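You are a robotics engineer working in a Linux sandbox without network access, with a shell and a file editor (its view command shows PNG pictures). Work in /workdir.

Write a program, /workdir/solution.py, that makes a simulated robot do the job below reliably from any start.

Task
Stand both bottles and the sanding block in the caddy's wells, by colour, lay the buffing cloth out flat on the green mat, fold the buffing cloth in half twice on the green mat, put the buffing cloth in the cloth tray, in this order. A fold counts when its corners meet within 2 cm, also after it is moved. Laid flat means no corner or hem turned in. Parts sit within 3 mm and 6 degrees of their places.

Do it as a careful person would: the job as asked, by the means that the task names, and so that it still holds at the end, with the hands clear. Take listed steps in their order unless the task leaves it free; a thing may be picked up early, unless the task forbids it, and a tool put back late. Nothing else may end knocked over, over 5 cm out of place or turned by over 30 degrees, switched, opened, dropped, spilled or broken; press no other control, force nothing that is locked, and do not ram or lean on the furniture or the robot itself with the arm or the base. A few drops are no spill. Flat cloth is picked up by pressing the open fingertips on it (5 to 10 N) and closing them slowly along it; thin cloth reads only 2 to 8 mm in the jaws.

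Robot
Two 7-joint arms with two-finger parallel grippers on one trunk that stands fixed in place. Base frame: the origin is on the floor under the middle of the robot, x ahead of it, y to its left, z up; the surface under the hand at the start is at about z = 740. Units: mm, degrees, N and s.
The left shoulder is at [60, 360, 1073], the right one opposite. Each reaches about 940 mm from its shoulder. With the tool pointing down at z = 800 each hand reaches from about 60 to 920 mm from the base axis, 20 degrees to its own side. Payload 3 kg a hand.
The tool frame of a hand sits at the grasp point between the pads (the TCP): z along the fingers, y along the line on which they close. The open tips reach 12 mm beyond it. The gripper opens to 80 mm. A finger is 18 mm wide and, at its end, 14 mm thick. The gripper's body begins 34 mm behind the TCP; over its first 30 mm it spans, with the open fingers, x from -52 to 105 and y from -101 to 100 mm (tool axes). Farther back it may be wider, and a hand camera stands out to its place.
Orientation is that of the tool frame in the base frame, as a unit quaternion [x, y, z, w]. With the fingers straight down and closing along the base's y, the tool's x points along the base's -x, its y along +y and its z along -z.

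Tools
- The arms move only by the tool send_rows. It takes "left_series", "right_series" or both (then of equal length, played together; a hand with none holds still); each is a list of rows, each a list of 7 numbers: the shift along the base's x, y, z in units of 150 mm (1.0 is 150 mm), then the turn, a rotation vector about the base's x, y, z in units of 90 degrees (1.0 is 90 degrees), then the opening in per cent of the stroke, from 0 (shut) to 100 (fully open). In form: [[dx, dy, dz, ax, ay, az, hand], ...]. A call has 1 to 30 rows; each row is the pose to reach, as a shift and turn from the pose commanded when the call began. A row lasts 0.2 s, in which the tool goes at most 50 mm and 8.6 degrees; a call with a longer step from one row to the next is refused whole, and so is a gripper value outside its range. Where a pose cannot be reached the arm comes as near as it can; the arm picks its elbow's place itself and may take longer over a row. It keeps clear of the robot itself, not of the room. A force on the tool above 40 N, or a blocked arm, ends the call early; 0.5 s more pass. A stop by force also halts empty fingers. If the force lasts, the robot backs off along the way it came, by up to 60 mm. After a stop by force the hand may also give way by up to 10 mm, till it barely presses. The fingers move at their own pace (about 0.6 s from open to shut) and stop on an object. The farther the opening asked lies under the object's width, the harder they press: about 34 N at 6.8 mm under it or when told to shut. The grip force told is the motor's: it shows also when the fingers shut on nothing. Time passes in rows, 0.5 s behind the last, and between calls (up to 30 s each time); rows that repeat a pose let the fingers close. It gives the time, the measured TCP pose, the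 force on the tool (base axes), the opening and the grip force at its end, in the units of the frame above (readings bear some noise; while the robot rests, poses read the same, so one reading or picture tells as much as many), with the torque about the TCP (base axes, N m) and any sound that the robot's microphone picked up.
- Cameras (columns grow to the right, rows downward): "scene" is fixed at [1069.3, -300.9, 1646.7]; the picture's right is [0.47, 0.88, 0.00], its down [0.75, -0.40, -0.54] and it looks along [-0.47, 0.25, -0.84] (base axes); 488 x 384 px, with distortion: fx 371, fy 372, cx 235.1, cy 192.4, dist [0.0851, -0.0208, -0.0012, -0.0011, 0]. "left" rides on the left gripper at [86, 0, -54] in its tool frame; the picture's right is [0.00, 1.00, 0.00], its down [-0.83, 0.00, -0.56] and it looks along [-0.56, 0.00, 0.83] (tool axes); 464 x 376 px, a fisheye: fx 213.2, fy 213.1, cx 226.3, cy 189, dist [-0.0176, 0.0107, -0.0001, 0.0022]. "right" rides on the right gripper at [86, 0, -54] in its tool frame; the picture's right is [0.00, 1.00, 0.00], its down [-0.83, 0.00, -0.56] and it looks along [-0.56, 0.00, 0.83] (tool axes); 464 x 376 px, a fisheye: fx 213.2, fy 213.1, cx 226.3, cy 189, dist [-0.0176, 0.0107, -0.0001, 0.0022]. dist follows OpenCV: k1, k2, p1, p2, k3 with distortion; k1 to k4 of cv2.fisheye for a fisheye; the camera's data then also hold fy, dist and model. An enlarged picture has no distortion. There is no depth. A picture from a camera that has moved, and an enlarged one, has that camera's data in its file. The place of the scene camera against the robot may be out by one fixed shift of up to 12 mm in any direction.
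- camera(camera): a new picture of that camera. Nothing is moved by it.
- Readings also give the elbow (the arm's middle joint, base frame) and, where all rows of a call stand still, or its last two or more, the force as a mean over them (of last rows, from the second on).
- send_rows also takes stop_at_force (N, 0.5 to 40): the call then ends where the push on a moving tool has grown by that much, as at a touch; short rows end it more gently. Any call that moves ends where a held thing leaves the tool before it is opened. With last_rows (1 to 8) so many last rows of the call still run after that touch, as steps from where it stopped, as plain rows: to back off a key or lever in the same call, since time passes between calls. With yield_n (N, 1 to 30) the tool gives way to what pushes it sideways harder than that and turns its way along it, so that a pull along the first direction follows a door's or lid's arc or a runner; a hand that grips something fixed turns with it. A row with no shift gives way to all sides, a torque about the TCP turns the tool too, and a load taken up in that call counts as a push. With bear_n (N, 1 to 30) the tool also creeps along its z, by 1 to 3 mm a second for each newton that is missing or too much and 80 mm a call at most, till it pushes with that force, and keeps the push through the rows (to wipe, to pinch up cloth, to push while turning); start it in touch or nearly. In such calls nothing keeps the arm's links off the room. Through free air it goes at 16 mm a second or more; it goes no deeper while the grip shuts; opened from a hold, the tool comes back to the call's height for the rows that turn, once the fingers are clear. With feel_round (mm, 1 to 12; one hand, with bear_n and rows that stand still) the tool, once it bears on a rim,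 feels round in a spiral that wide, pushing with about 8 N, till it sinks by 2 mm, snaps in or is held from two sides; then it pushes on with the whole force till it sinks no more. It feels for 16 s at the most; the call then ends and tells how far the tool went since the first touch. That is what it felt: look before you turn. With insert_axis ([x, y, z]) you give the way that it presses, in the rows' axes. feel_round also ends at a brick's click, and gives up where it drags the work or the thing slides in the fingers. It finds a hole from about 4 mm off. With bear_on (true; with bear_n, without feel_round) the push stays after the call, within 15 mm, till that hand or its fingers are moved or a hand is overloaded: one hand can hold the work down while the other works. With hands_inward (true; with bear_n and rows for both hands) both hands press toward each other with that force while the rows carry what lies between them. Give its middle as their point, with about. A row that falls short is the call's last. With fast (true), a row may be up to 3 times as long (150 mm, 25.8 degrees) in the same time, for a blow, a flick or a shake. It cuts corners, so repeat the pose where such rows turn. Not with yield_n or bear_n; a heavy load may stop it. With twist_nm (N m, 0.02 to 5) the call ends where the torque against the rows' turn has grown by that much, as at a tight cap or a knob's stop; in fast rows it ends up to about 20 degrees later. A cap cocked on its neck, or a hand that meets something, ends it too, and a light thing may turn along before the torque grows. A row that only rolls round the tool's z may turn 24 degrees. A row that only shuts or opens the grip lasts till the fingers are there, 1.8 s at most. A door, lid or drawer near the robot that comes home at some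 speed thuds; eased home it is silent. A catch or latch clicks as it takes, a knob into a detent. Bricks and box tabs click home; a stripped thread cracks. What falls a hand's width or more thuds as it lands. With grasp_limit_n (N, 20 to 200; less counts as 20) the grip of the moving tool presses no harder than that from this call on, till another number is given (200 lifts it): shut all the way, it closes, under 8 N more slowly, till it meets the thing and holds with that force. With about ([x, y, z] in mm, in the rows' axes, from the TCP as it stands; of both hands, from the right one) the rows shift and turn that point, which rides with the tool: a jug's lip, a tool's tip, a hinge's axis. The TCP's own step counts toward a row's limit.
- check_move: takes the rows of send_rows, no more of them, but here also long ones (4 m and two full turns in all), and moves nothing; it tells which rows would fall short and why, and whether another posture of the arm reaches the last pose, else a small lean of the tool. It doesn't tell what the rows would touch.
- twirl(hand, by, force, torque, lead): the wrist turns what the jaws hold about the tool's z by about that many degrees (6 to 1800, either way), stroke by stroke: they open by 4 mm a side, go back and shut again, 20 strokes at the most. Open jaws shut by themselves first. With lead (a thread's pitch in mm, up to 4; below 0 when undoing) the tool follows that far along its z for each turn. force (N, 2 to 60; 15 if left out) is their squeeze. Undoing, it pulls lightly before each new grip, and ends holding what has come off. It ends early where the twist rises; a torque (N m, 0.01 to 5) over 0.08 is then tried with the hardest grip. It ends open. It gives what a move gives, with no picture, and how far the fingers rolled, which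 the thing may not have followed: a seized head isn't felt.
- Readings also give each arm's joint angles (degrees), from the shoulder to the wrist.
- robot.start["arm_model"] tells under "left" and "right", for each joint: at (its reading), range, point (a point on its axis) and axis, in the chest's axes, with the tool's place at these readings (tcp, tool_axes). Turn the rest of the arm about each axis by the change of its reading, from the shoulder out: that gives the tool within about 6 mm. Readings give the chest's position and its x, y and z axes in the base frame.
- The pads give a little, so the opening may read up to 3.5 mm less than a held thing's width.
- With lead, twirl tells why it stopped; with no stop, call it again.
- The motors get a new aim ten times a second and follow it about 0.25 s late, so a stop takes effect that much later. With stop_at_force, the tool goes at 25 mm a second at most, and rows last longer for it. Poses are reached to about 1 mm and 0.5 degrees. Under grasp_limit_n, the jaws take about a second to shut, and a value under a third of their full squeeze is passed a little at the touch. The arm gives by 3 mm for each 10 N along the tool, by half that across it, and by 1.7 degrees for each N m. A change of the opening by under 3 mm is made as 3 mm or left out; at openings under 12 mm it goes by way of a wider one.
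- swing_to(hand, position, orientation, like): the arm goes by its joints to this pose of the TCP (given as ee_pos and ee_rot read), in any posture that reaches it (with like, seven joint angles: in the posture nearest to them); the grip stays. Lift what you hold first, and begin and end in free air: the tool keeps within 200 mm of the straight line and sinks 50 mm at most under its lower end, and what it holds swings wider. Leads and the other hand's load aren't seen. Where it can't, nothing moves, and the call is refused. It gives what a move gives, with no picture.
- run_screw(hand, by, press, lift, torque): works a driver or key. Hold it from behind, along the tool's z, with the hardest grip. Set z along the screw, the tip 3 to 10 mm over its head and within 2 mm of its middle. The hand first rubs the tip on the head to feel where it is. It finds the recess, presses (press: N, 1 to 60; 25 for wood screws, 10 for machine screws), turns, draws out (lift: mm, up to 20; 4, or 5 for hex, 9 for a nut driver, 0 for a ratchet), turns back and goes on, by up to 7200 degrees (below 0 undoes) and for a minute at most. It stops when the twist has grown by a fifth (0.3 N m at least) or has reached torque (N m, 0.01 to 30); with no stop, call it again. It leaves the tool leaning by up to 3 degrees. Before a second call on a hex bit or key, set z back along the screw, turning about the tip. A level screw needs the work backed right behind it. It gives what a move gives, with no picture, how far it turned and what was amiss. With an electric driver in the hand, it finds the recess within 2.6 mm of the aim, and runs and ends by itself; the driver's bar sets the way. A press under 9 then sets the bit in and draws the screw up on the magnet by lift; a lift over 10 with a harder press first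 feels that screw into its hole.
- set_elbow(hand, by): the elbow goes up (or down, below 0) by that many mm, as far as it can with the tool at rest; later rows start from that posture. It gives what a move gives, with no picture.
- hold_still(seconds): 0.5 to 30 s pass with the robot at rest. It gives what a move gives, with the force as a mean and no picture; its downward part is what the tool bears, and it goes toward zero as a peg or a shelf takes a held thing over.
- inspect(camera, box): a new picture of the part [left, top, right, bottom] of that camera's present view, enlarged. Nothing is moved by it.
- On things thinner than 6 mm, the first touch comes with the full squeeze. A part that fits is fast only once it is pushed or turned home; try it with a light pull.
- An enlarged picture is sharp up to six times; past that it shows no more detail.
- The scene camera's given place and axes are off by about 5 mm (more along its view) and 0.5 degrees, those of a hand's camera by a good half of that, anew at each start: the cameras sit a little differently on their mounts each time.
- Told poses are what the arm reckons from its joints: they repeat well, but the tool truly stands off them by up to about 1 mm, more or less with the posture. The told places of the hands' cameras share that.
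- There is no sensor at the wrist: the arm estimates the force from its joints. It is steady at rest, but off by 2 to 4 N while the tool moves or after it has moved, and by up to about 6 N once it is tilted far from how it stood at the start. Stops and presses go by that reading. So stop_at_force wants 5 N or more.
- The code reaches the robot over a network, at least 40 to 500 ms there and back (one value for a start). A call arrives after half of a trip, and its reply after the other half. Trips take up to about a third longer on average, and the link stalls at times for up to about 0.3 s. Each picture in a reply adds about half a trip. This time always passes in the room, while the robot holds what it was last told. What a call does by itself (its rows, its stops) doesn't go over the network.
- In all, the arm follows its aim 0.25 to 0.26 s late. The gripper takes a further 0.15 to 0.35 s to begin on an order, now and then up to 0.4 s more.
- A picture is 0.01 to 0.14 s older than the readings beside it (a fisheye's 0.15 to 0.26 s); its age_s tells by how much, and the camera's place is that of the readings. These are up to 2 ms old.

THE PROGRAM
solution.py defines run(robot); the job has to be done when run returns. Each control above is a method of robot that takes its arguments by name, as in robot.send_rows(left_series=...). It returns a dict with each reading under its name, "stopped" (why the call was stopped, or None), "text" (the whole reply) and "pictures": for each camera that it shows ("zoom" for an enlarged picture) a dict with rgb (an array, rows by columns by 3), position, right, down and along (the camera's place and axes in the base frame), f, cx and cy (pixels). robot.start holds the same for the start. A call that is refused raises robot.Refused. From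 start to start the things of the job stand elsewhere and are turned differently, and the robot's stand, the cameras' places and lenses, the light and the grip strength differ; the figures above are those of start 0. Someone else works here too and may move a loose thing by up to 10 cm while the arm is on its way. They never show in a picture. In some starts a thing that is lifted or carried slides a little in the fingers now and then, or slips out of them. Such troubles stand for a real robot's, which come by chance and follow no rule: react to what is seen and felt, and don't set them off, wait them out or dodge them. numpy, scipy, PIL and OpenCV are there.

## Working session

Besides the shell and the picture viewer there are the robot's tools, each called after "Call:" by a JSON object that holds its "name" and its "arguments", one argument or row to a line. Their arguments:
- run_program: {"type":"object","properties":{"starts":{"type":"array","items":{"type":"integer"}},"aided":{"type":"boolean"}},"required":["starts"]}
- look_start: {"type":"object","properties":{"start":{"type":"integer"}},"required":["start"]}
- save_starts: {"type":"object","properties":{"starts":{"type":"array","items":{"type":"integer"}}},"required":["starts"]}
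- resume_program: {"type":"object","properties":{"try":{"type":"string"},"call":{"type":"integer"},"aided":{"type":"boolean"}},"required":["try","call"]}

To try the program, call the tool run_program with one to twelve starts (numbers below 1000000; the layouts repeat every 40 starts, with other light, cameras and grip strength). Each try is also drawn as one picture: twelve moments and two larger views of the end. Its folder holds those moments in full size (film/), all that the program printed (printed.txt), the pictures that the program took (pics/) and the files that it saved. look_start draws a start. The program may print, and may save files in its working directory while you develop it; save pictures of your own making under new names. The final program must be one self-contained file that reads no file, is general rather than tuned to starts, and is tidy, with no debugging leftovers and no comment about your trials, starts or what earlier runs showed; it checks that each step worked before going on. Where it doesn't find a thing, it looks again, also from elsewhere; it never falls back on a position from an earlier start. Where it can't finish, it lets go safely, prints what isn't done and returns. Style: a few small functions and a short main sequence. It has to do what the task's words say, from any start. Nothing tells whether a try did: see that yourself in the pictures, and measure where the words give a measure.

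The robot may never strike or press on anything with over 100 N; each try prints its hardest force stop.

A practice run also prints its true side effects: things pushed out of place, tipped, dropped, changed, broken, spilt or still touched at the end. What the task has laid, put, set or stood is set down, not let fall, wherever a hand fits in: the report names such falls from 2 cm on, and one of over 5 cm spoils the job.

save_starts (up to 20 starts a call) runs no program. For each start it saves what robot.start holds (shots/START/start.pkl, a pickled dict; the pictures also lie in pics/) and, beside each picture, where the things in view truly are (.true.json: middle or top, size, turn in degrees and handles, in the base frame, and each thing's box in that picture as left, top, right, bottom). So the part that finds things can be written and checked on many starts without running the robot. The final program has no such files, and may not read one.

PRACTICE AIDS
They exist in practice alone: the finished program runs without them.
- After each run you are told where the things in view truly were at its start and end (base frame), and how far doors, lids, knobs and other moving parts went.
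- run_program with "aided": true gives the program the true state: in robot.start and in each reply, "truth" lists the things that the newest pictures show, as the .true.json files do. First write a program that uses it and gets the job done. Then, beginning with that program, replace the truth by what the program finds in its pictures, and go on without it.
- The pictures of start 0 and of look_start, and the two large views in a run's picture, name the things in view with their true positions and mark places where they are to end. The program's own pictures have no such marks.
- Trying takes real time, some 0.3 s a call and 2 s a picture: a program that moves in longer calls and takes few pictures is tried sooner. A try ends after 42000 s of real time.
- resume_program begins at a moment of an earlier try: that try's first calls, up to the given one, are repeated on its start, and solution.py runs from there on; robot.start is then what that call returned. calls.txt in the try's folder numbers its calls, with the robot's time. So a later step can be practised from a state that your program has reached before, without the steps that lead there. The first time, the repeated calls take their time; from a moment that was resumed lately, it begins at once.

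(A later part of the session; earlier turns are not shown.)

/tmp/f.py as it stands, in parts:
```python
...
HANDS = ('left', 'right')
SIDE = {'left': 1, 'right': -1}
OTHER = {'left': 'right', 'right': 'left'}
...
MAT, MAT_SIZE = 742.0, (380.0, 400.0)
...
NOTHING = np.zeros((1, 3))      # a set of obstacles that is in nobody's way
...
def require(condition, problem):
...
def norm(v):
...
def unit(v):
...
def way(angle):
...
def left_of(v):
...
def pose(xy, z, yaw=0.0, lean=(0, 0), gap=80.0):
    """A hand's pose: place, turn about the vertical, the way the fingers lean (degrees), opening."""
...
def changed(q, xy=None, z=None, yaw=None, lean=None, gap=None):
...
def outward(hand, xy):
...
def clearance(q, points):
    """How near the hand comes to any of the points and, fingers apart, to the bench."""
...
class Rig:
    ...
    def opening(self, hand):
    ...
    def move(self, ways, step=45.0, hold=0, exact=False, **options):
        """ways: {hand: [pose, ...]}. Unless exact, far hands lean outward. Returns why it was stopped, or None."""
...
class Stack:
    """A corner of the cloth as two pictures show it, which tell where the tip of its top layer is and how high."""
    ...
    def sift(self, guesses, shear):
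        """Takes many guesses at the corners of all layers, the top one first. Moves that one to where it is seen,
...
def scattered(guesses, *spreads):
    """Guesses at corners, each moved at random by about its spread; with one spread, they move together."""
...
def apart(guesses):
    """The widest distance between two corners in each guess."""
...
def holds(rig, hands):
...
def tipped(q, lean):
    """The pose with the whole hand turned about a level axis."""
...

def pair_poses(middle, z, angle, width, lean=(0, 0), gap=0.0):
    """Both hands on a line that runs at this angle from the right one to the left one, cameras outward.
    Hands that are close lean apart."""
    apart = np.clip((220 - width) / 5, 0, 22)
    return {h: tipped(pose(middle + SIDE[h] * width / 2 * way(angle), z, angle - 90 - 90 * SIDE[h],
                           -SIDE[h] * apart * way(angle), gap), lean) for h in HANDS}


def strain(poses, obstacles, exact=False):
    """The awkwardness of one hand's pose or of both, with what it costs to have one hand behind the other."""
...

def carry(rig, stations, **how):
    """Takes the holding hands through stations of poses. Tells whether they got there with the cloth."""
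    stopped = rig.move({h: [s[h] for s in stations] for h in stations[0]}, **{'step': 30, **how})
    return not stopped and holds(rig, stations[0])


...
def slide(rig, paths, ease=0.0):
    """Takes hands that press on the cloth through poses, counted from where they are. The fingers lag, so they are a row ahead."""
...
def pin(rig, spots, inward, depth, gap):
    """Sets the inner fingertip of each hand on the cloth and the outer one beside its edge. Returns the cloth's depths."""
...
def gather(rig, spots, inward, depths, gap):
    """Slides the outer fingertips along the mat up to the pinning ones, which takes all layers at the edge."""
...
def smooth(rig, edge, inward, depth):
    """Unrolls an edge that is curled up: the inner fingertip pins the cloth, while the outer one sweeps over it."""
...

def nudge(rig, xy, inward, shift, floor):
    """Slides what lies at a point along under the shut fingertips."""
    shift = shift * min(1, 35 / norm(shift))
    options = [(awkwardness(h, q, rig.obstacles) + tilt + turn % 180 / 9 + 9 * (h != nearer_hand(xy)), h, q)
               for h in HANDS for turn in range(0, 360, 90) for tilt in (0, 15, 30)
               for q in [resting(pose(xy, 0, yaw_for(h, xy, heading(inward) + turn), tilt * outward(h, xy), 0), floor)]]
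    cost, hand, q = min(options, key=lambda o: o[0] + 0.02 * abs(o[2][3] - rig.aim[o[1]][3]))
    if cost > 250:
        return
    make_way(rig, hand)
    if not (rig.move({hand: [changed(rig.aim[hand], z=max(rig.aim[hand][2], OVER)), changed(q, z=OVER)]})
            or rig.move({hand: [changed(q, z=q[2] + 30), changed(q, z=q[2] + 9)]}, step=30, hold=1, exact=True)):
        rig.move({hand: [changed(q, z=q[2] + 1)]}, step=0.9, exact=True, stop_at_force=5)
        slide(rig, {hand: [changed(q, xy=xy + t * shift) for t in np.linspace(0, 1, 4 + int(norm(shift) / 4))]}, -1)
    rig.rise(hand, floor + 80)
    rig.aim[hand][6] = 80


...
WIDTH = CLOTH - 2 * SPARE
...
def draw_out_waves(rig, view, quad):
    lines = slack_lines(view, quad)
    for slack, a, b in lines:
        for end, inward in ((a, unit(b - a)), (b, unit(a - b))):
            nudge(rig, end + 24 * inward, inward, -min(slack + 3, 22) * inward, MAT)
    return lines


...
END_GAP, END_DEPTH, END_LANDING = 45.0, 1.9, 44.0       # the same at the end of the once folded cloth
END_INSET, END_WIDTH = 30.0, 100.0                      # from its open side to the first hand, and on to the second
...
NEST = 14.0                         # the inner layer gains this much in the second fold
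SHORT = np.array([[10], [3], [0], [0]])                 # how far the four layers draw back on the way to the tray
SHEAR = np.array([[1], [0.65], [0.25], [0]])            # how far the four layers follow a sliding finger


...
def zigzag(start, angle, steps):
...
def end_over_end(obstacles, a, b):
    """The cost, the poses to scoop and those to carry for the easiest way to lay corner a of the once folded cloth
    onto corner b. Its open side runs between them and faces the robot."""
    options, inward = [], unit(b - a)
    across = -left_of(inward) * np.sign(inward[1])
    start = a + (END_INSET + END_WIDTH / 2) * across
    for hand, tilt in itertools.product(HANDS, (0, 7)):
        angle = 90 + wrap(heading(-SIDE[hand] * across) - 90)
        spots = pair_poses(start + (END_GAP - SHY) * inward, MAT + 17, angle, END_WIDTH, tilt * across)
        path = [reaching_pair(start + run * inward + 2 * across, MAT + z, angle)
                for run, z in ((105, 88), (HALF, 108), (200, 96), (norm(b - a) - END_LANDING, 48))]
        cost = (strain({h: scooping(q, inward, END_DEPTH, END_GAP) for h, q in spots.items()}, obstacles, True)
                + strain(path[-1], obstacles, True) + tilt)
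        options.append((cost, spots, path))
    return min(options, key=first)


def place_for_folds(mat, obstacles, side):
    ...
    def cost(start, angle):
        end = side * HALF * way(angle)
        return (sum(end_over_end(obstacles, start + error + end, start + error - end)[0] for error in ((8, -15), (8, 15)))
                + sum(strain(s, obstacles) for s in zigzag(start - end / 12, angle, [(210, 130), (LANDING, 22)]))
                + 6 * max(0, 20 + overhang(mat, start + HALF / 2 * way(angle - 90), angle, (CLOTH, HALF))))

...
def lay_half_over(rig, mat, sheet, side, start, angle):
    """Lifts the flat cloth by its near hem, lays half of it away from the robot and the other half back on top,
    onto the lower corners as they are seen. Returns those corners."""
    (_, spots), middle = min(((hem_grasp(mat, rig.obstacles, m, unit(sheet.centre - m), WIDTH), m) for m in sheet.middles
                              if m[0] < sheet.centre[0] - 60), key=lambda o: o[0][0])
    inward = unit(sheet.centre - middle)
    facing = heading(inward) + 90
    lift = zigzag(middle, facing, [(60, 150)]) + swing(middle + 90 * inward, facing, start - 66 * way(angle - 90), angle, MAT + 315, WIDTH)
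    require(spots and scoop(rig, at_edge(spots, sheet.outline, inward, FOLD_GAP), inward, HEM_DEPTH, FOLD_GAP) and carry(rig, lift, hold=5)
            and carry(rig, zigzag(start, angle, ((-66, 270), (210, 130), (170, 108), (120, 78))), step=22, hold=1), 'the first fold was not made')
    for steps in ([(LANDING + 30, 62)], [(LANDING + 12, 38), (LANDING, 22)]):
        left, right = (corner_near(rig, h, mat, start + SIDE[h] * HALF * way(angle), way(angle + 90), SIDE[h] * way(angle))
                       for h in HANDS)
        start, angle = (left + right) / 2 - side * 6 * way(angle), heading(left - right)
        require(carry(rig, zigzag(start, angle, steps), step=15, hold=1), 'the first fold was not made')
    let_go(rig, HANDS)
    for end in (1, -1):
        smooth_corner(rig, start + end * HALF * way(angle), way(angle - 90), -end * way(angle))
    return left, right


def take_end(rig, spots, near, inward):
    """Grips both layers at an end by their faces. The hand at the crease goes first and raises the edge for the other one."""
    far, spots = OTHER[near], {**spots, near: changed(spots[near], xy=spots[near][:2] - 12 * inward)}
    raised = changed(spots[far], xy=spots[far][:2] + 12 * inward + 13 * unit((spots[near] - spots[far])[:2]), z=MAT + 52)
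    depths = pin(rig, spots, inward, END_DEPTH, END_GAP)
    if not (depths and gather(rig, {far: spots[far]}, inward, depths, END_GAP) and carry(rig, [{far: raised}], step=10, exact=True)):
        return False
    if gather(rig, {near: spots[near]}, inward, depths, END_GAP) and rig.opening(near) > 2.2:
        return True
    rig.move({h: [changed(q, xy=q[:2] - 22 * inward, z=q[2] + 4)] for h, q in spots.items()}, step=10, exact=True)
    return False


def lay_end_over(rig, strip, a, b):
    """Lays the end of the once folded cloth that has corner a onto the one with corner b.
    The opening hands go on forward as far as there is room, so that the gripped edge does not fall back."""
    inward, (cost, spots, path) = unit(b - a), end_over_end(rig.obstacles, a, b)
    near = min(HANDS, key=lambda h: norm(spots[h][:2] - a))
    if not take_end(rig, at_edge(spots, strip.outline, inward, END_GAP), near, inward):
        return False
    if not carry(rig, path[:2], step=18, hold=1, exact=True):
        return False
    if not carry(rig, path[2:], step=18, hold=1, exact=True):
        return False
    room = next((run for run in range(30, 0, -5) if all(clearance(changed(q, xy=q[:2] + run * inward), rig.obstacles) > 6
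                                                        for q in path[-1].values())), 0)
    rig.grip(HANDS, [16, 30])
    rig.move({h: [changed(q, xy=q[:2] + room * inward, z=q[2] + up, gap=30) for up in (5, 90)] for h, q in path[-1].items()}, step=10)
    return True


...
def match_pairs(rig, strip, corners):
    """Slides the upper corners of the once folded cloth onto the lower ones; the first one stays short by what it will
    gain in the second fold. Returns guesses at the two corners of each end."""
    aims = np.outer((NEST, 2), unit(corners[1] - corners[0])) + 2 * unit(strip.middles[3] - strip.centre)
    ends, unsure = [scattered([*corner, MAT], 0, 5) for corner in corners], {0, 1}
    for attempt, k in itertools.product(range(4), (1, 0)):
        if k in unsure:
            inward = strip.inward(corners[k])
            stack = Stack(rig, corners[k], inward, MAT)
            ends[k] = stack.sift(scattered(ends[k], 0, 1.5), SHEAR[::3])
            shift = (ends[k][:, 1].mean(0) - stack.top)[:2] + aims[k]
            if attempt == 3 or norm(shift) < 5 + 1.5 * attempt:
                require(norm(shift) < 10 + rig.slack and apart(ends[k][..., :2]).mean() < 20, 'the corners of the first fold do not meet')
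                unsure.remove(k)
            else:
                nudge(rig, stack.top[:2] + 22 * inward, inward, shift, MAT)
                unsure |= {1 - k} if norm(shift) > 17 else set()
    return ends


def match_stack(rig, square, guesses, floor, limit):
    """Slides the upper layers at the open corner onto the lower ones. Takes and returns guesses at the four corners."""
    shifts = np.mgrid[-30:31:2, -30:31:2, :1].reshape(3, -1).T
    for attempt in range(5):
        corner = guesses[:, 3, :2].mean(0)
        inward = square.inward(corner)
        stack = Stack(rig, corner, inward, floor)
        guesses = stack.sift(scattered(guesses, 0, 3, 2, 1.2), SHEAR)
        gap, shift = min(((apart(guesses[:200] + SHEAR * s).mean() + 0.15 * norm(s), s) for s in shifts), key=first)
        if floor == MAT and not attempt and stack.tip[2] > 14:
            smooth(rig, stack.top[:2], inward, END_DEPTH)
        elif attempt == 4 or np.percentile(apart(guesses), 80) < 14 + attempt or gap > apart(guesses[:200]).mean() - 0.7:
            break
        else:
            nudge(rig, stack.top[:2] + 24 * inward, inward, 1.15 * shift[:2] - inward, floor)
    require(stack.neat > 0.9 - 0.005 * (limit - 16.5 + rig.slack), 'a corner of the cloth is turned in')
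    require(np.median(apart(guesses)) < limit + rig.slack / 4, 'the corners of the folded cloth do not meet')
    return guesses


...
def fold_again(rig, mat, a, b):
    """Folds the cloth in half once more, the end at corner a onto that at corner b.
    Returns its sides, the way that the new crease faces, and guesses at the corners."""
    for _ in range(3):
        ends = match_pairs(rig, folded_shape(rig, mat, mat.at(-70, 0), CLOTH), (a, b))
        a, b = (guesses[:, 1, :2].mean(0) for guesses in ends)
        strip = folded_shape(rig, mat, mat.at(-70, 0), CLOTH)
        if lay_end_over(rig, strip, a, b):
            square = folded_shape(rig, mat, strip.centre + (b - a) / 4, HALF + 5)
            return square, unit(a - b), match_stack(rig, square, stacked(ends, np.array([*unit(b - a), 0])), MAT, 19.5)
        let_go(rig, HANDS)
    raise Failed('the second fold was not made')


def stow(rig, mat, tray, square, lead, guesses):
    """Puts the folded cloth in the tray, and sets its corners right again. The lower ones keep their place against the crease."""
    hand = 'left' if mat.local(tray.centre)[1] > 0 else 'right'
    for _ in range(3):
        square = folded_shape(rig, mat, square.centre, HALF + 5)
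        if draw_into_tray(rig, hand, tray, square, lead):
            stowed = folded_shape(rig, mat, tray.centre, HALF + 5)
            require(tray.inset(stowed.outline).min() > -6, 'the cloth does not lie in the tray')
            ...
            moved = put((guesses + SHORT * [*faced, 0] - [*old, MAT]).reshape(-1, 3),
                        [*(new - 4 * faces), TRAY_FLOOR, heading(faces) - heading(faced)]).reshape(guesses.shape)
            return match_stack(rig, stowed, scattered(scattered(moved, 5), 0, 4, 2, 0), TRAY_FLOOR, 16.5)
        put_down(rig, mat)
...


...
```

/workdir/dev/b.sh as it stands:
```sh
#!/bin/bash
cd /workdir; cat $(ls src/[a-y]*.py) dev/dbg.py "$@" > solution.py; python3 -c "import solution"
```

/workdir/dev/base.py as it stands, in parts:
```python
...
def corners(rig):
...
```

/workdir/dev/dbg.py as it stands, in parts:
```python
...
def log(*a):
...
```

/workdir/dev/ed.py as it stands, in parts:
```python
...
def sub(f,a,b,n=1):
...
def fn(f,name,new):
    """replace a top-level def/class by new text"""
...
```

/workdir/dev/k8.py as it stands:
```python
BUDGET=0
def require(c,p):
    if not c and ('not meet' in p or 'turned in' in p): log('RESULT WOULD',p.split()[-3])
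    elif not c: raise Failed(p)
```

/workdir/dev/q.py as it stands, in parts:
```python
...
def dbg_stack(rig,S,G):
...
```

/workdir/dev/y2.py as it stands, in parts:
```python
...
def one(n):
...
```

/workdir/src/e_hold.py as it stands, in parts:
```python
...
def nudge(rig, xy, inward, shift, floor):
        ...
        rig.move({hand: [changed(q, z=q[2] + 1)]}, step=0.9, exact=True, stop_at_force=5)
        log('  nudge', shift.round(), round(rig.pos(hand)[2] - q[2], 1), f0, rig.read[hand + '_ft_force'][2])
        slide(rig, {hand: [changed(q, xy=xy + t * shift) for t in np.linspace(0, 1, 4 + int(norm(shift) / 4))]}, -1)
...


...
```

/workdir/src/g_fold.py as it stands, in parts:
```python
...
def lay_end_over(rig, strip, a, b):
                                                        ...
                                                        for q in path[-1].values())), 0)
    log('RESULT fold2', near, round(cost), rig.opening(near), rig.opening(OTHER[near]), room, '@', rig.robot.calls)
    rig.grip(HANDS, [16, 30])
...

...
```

```bash
cd /workdir && cp -r src src_bak192 && cat > /tmp/e.py <<'E'
import sys; sys.path.insert(0,'dev')
from ed import *
G='src/g_fold.py'; H='src/e_hold.py'; F='src/f_spread.py'
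fn(H,'pair_poses','''def pair_poses(middle, z, angle, width, lean=(0, 0), splay=22.0):
    """Both hands, shut, on a line that runs at this angle from the right one to the left one, cameras outward.
    Hands that are close lean apart."""
    splay = np.clip((220 - width) / 5, 0, splay)
    return {h: tipped(pose(middle + SIDE[h] * width / 2 * way(angle), z, angle - 90 - 90 * SIDE[h],
                           -SIDE[h] * splay * way(angle), 0), lean) for h in HANDS}
''')
sub(H,'''def nudge(rig, xy, inward, shift, floor):
    """Slides what lies at a point along under the shut fingertips."""
    shift = shift * min(1, 35 / norm(shift))
''','''def nudge(rig, xy, inward, floor, firm, light=np.zeros(2)):
    """Slides what lies at a point along under the shut fingertips, with a firm stroke and then with a light one."""
    firm = firm * 35 / max(35, norm(firm))
''')
sub(H,"log('  nudge', shift.round(),","log('  nudge', firm.round(), light.round(),")
sub(H,'''        slide(rig, {hand: [changed(q, xy=xy + t * shift) for t in np.linspace(0, 1, 4 + int(norm(shift) / 4))]}, -1)
''','''        slide(rig, {hand: [changed(q, xy=start + t * stroke, z=q[2] + up) for start, stroke, up in ((xy, firm, 0), (xy + firm, light, 2.5))
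                           for t in np.linspace(0, 1, 3 + int(norm(stroke) / 4))]}, -1.2)
''')
sub(F,"nudge(rig, end + 24 * inward, inward, -min(slack + 3, 22) * inward, MAT)","nudge(rig, end + 24 * inward, inward, MAT, -min(slack + 3, 22) * inward)")
sub(G,"nudge(rig, stack.top[:2] + 22 * inward, inward, shift, MAT)","nudge(rig, stack.top[:2] + 22 * inward, inward, MAT, shift)")
sub(G,'''SHEAR = np.array([[1], [0.65], [0.25], [0]])            # how far the four layers follow a sliding finger
''','''SHEAR = np.array([[1], [0.6], [0.2], [0]])              # how far they follow a sliding finger that presses firmly,
SKIM = np.array([[0.85], [0.25], [0.03], [0]])          # and one that barely touches
''')
fn(G,'zigzag','''def zigzag(start, angle, steps, obstacles=NOTHING):
    """Stations for a hem: so far beyond a start, and so high. The hands tilt along the hem where they lack room."""
    def station(run, z):
        return min((pair_poses(start + run * way(angle - 90), MAT + z, angle, WIDTH, tilt * way(angle))
                    for tilt in (0, 8, -8, 16, -16, 24, -24)), key=lambda poses: -min(5, room(poses, obstacles)))

    return [station(*step) for step in steps]
''')
sub(H,'''def carry(rig, stations''','''def room(poses, obstacles):
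    return min(clearance(q, obstacles) for q in poses.values())


def carry(rig, stations''')
sub(G,"require(carry(rig, zigzag(start, angle, steps), step=15","require(carry(rig, zigzag(start, angle, steps, rig.obstacles), step=15")
sub(G,"for hand, tilt in itertools.product(HANDS, (0, 7)):","for hand, (tilt, splay, extra) in itertools.product(HANDS, ((0, 22, 0), (7, 22, 7), (10, 19, 40))):")
sub(G,"MAT + 17, angle, END_WIDTH, tilt * across)","MAT + 17, angle, END_WIDTH, tilt * across, splay)")
sub(G,"+ strain(path[-1], obstacles, True) + tilt)","+ strain(path[-1], obstacles, True) + extra)")
sub(G,"start + run * inward + 2 * across, MAT + z","start + run * inward - across, MAT + z")
sub(G,"for error in ((8, -15), (8, 15))","for error in ((10, -15), (10, 15))")
fn(G,'take_end','''def take_end(rig, spots, near, inward):
    """Grips both layers at an end by their faces. The hand at the crease goes first and raises the edge for the other one.
    If that one gets a single layer only, the end is laid back."""
    far, spots = OTHER[near], {**spots, near: changed(spots[near], xy=spots[near][:2] - 12 * inward)}
    raised = {far: changed(spots[far], xy=spots[far][:2] + 12 * inward + 13 * unit((spots[near] - spots[far])[:2]), z=MAT + 52),
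              near: changed(spots[near], xy=spots[near][:2] + 20 * inward, z=MAT + 42)}
    depths = pin(rig, spots, inward, END_DEPTH, END_GAP)
    if not depths:
        return False
    if all(gather(rig, {h: spots[h]}, inward, depths, END_GAP) and carry(rig, [{h: q}], step=10, exact=True)
           for h, q in raised.items()) and rig.opening(near) > 2.15:
        return True
    log('RESULT dropped end', rig.opening(near), rig.opening(far))
    if holds(rig, [far]):
        rig.move({h: [changed(q, xy=q[:2] - 22 * inward, z=q[2] + 4)] for h, q in spots.items()}, step=10, exact=True)
    return False
''')
sub(G,'''    room = next((run for run in range(30, 0, -5) if all(clearance(changed(q, xy=q[:2] + run * inward), rig.obstacles) > 6
                                                        for q in path[-1].values())), 0)
''','''    onward = next((run for run in range(30, 0, -5) if room(path[-1], rig.obstacles - [*run * inward, 0]) > 6), 0)
''')
sub(G,"rig.opening(OTHER[near]), room, '@'","rig.opening(OTHER[near]), onward, '@'")
sub(G,"xy=q[:2] + room * inward, z=q[2] + up","xy=q[:2] + onward * inward, z=q[2] + up")
sub(G,"aims = np.outer((NEST, 2), unit(corners[1] - corners[0])) + 2 * unit(strip.middles[3] - strip.centre)",
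 "aims = np.array([(NEST - 1, 6), (5, 0)]) @ [unit(corners[1] - corners[0]), unit(strip.middles[3] - strip.centre)]")
fn(G,'match_stack','''def best_strokes(guesses, inward):
    """The firm stroke, and the light one round the closed corner after it, that bring the corners closest together:
    how wide apart they would be, and the two strokes. Going there and back moves the second layer alone."""
    def outcome(firm, light):
        gap = apart(guesses + SHEAR * firm + SKIM * light).clip(11).mean()
        return gap + 0.15 * norm(firm + SKIM[0] * light) + 0.09 * norm(light) + 0.7 * light.any(), gap, firm, light

    firms = [firm for firm in np.mgrid[-30:31:2.5, -30:31:2.5, :1].reshape(3, -1).T if norm(firm) < 31]
    lights = np.outer((0, 14, -14, 22, -22, 30, -30), [*left_of(inward), 0])
    return min(itertools.starmap(outcome, itertools.product(firms, lights)), key=first)[1:]


def match_stack(rig, square, guesses, floor, limit):
    """Slides the upper layers at the open corner onto the lower ones, and on the mat first sweeps down a top layer that
    stands up or has fallen back. Takes and returns guesses at the four corners."""
    for attempt in range(8):
        corner = guesses[:, 3, :2].mean(0)
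        inward = square.inward(corner)
        stack = Stack(rig, corner, inward, floor)
        guesses = stack.sift(scattered(guesses, 0, 3, 2, 1.2), SHEAR)
        dbg_stack(rig, stack, guesses)
        gap, firm, light = best_strokes(guesses[:150], inward)
        if floor == MAT and attempt < 2 and stack.neat < 0.8 + 0.04 * attempt:
            log('RESULT WOULD sweep2')
            for inset in (62, 0):
                smooth(rig, corner + inset * inward, inward, END_DEPTH)
        elif floor == MAT and not attempt and stack.tip[2] > 14:
            log('RESULT WOULD sweep')
            smooth(rig, stack.top[:2], inward, END_DEPTH)
        elif attempt == 7 or np.percentile(apart(guesses), 80) < min(14 + attempt, 18) or gap > apart(guesses[:150]).mean() - 0.7:
            break
        elif light.any():
            log('RESULT WOULD ratchet', round(norm(firm)), round(norm(light)))
            nudge(rig, guesses[:, :2, :2].mean((0, 1)) + 38 * inward - firm[:2] / 4, inward, floor, firm[:2], light[:2])
            guesses = guesses + SHEAR * firm + SKIM * light
        else:
            nudge(rig, stack.top[:2] + 24 * inward, inward, floor, 1.15 * firm[:2] - inward)
    require(stack.neat > 0.88 - 0.006 * (limit - 18.5 + rig.slack), 'a corner of the cloth is turned in')
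    require(np.median(apart(guesses)) < limit + rig.slack / 6, 'the corners of the folded cloth do not meet')
    return guesses
''')
sub(G,"MAT, 19.5)","MAT, 21)"); sub(G,"TRAY_FLOOR, 16.5)","TRAY_FLOOR, 18.5)")
E
python3 /tmp/e.py; grep -n 'gap=' src/*.py | grep pair_poses; python3 dev/final.py /tmp/f.py; time python3 dev/y2.py 6 8 9 16 15 1; grep -E 'RESULT (tray|DONE)' runs/186_start*/log.txt | sed -e 's/runs.186_start//; s/.log.txt:RESULT//; s/ @.*//; s/tray //' | awk '{k=$1; $1=""; if(k!=p) printf "\n%s:",k; p=k; printf "%s;",$0}' | sed -E 's/ -?[0-9]+,-?[0-9]+,-?[0-9]+//g'
```

```text
undefined set()
unused ['_', '__init__', 'c2', 'signal']
   calibrate {'place'}
   spread_cloth {'c2'}
   lay_end_over {'cost'}
1975 lines; over 130: 19
6 mat[ 748 -235] -14 side-1 place[-181   24] turn-0 c134 near l stretch702 lean[29, 15] clr scoop9 land21 f1 6 cross76
8 mat[728 127] 10 side-1 place[-181    8] turn-0 c171 near r stretch702 lean[15, 29] clr scoop9 land36 f1 22 cross80
9 mat[695 104] 8 side-1 place[-181    8] turn-0 c108 near r stretch701 lean[22, 22] clr scoop21 land36 f1 22 cross82
16 mat[739 107] 11 side-1 place[-181   24] turn-0 c207 near r stretch695 lean[9, 29] clr scoop9 land21 f1 6 cross79
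15 mat[724  32] 8 side1 place[-139    8] turn12 c192 near r stretch612 lean[22, 22] clr scoop13 land9 f1 57 cross70
1 mat[676  40] 0 side-1 place[-139   -8] turn12 c197 near l stretch610 lean[22, 22] clr scoop13 land16 f1 48 cross78

82: =24/25~20 es14; =16/18~11 es14; DONE (16, 18) real 1114;
83: =15/23~24 n87; =8/17~17 n90; DONE (8, 17) real 3626;
85: =25/25~24 n93; =20/20~19; =32/34~28 n86 es10 eh10; =24/28~22 n90 es11 eh14;
86: =19/20~22 n90 eh14; =19/20~19 n92 eh12; =20/21~19 n93 eh9;
87: =15/16~14; =5/8~8; DONE (5, 8) real 2028;
88: =28/29~28 es12; =19/19~19; =32/34~35 n92 eh10; =19/20~18 es9 eh13;
92: =16/17~18 n91 eh9; =15/18~17 n92 eh10; =18/18~20 n84; =15/16~18 n88;
94: =13/15~18 n92; =6/10~11; DONE (6, 10) real 1003;
95: =35/35~24 n85 es19 eh35 eb32; =40/40~20 n83 es17 eh37 eb34; =19/20~19 n93;
97: =14/19~19 es8; =13/17~17; =22/22~20 n89 eh8 eb11; =20/20~15 es7 eh11 eb11; DONE (20, 20) real 4548;
real	0m18.308s
user	0m35.061s
sys	0m0.137s
```

```bash
cd /workdir && dev/b.sh dev/q.py dev/k8.py
```

```text
(no output)
```

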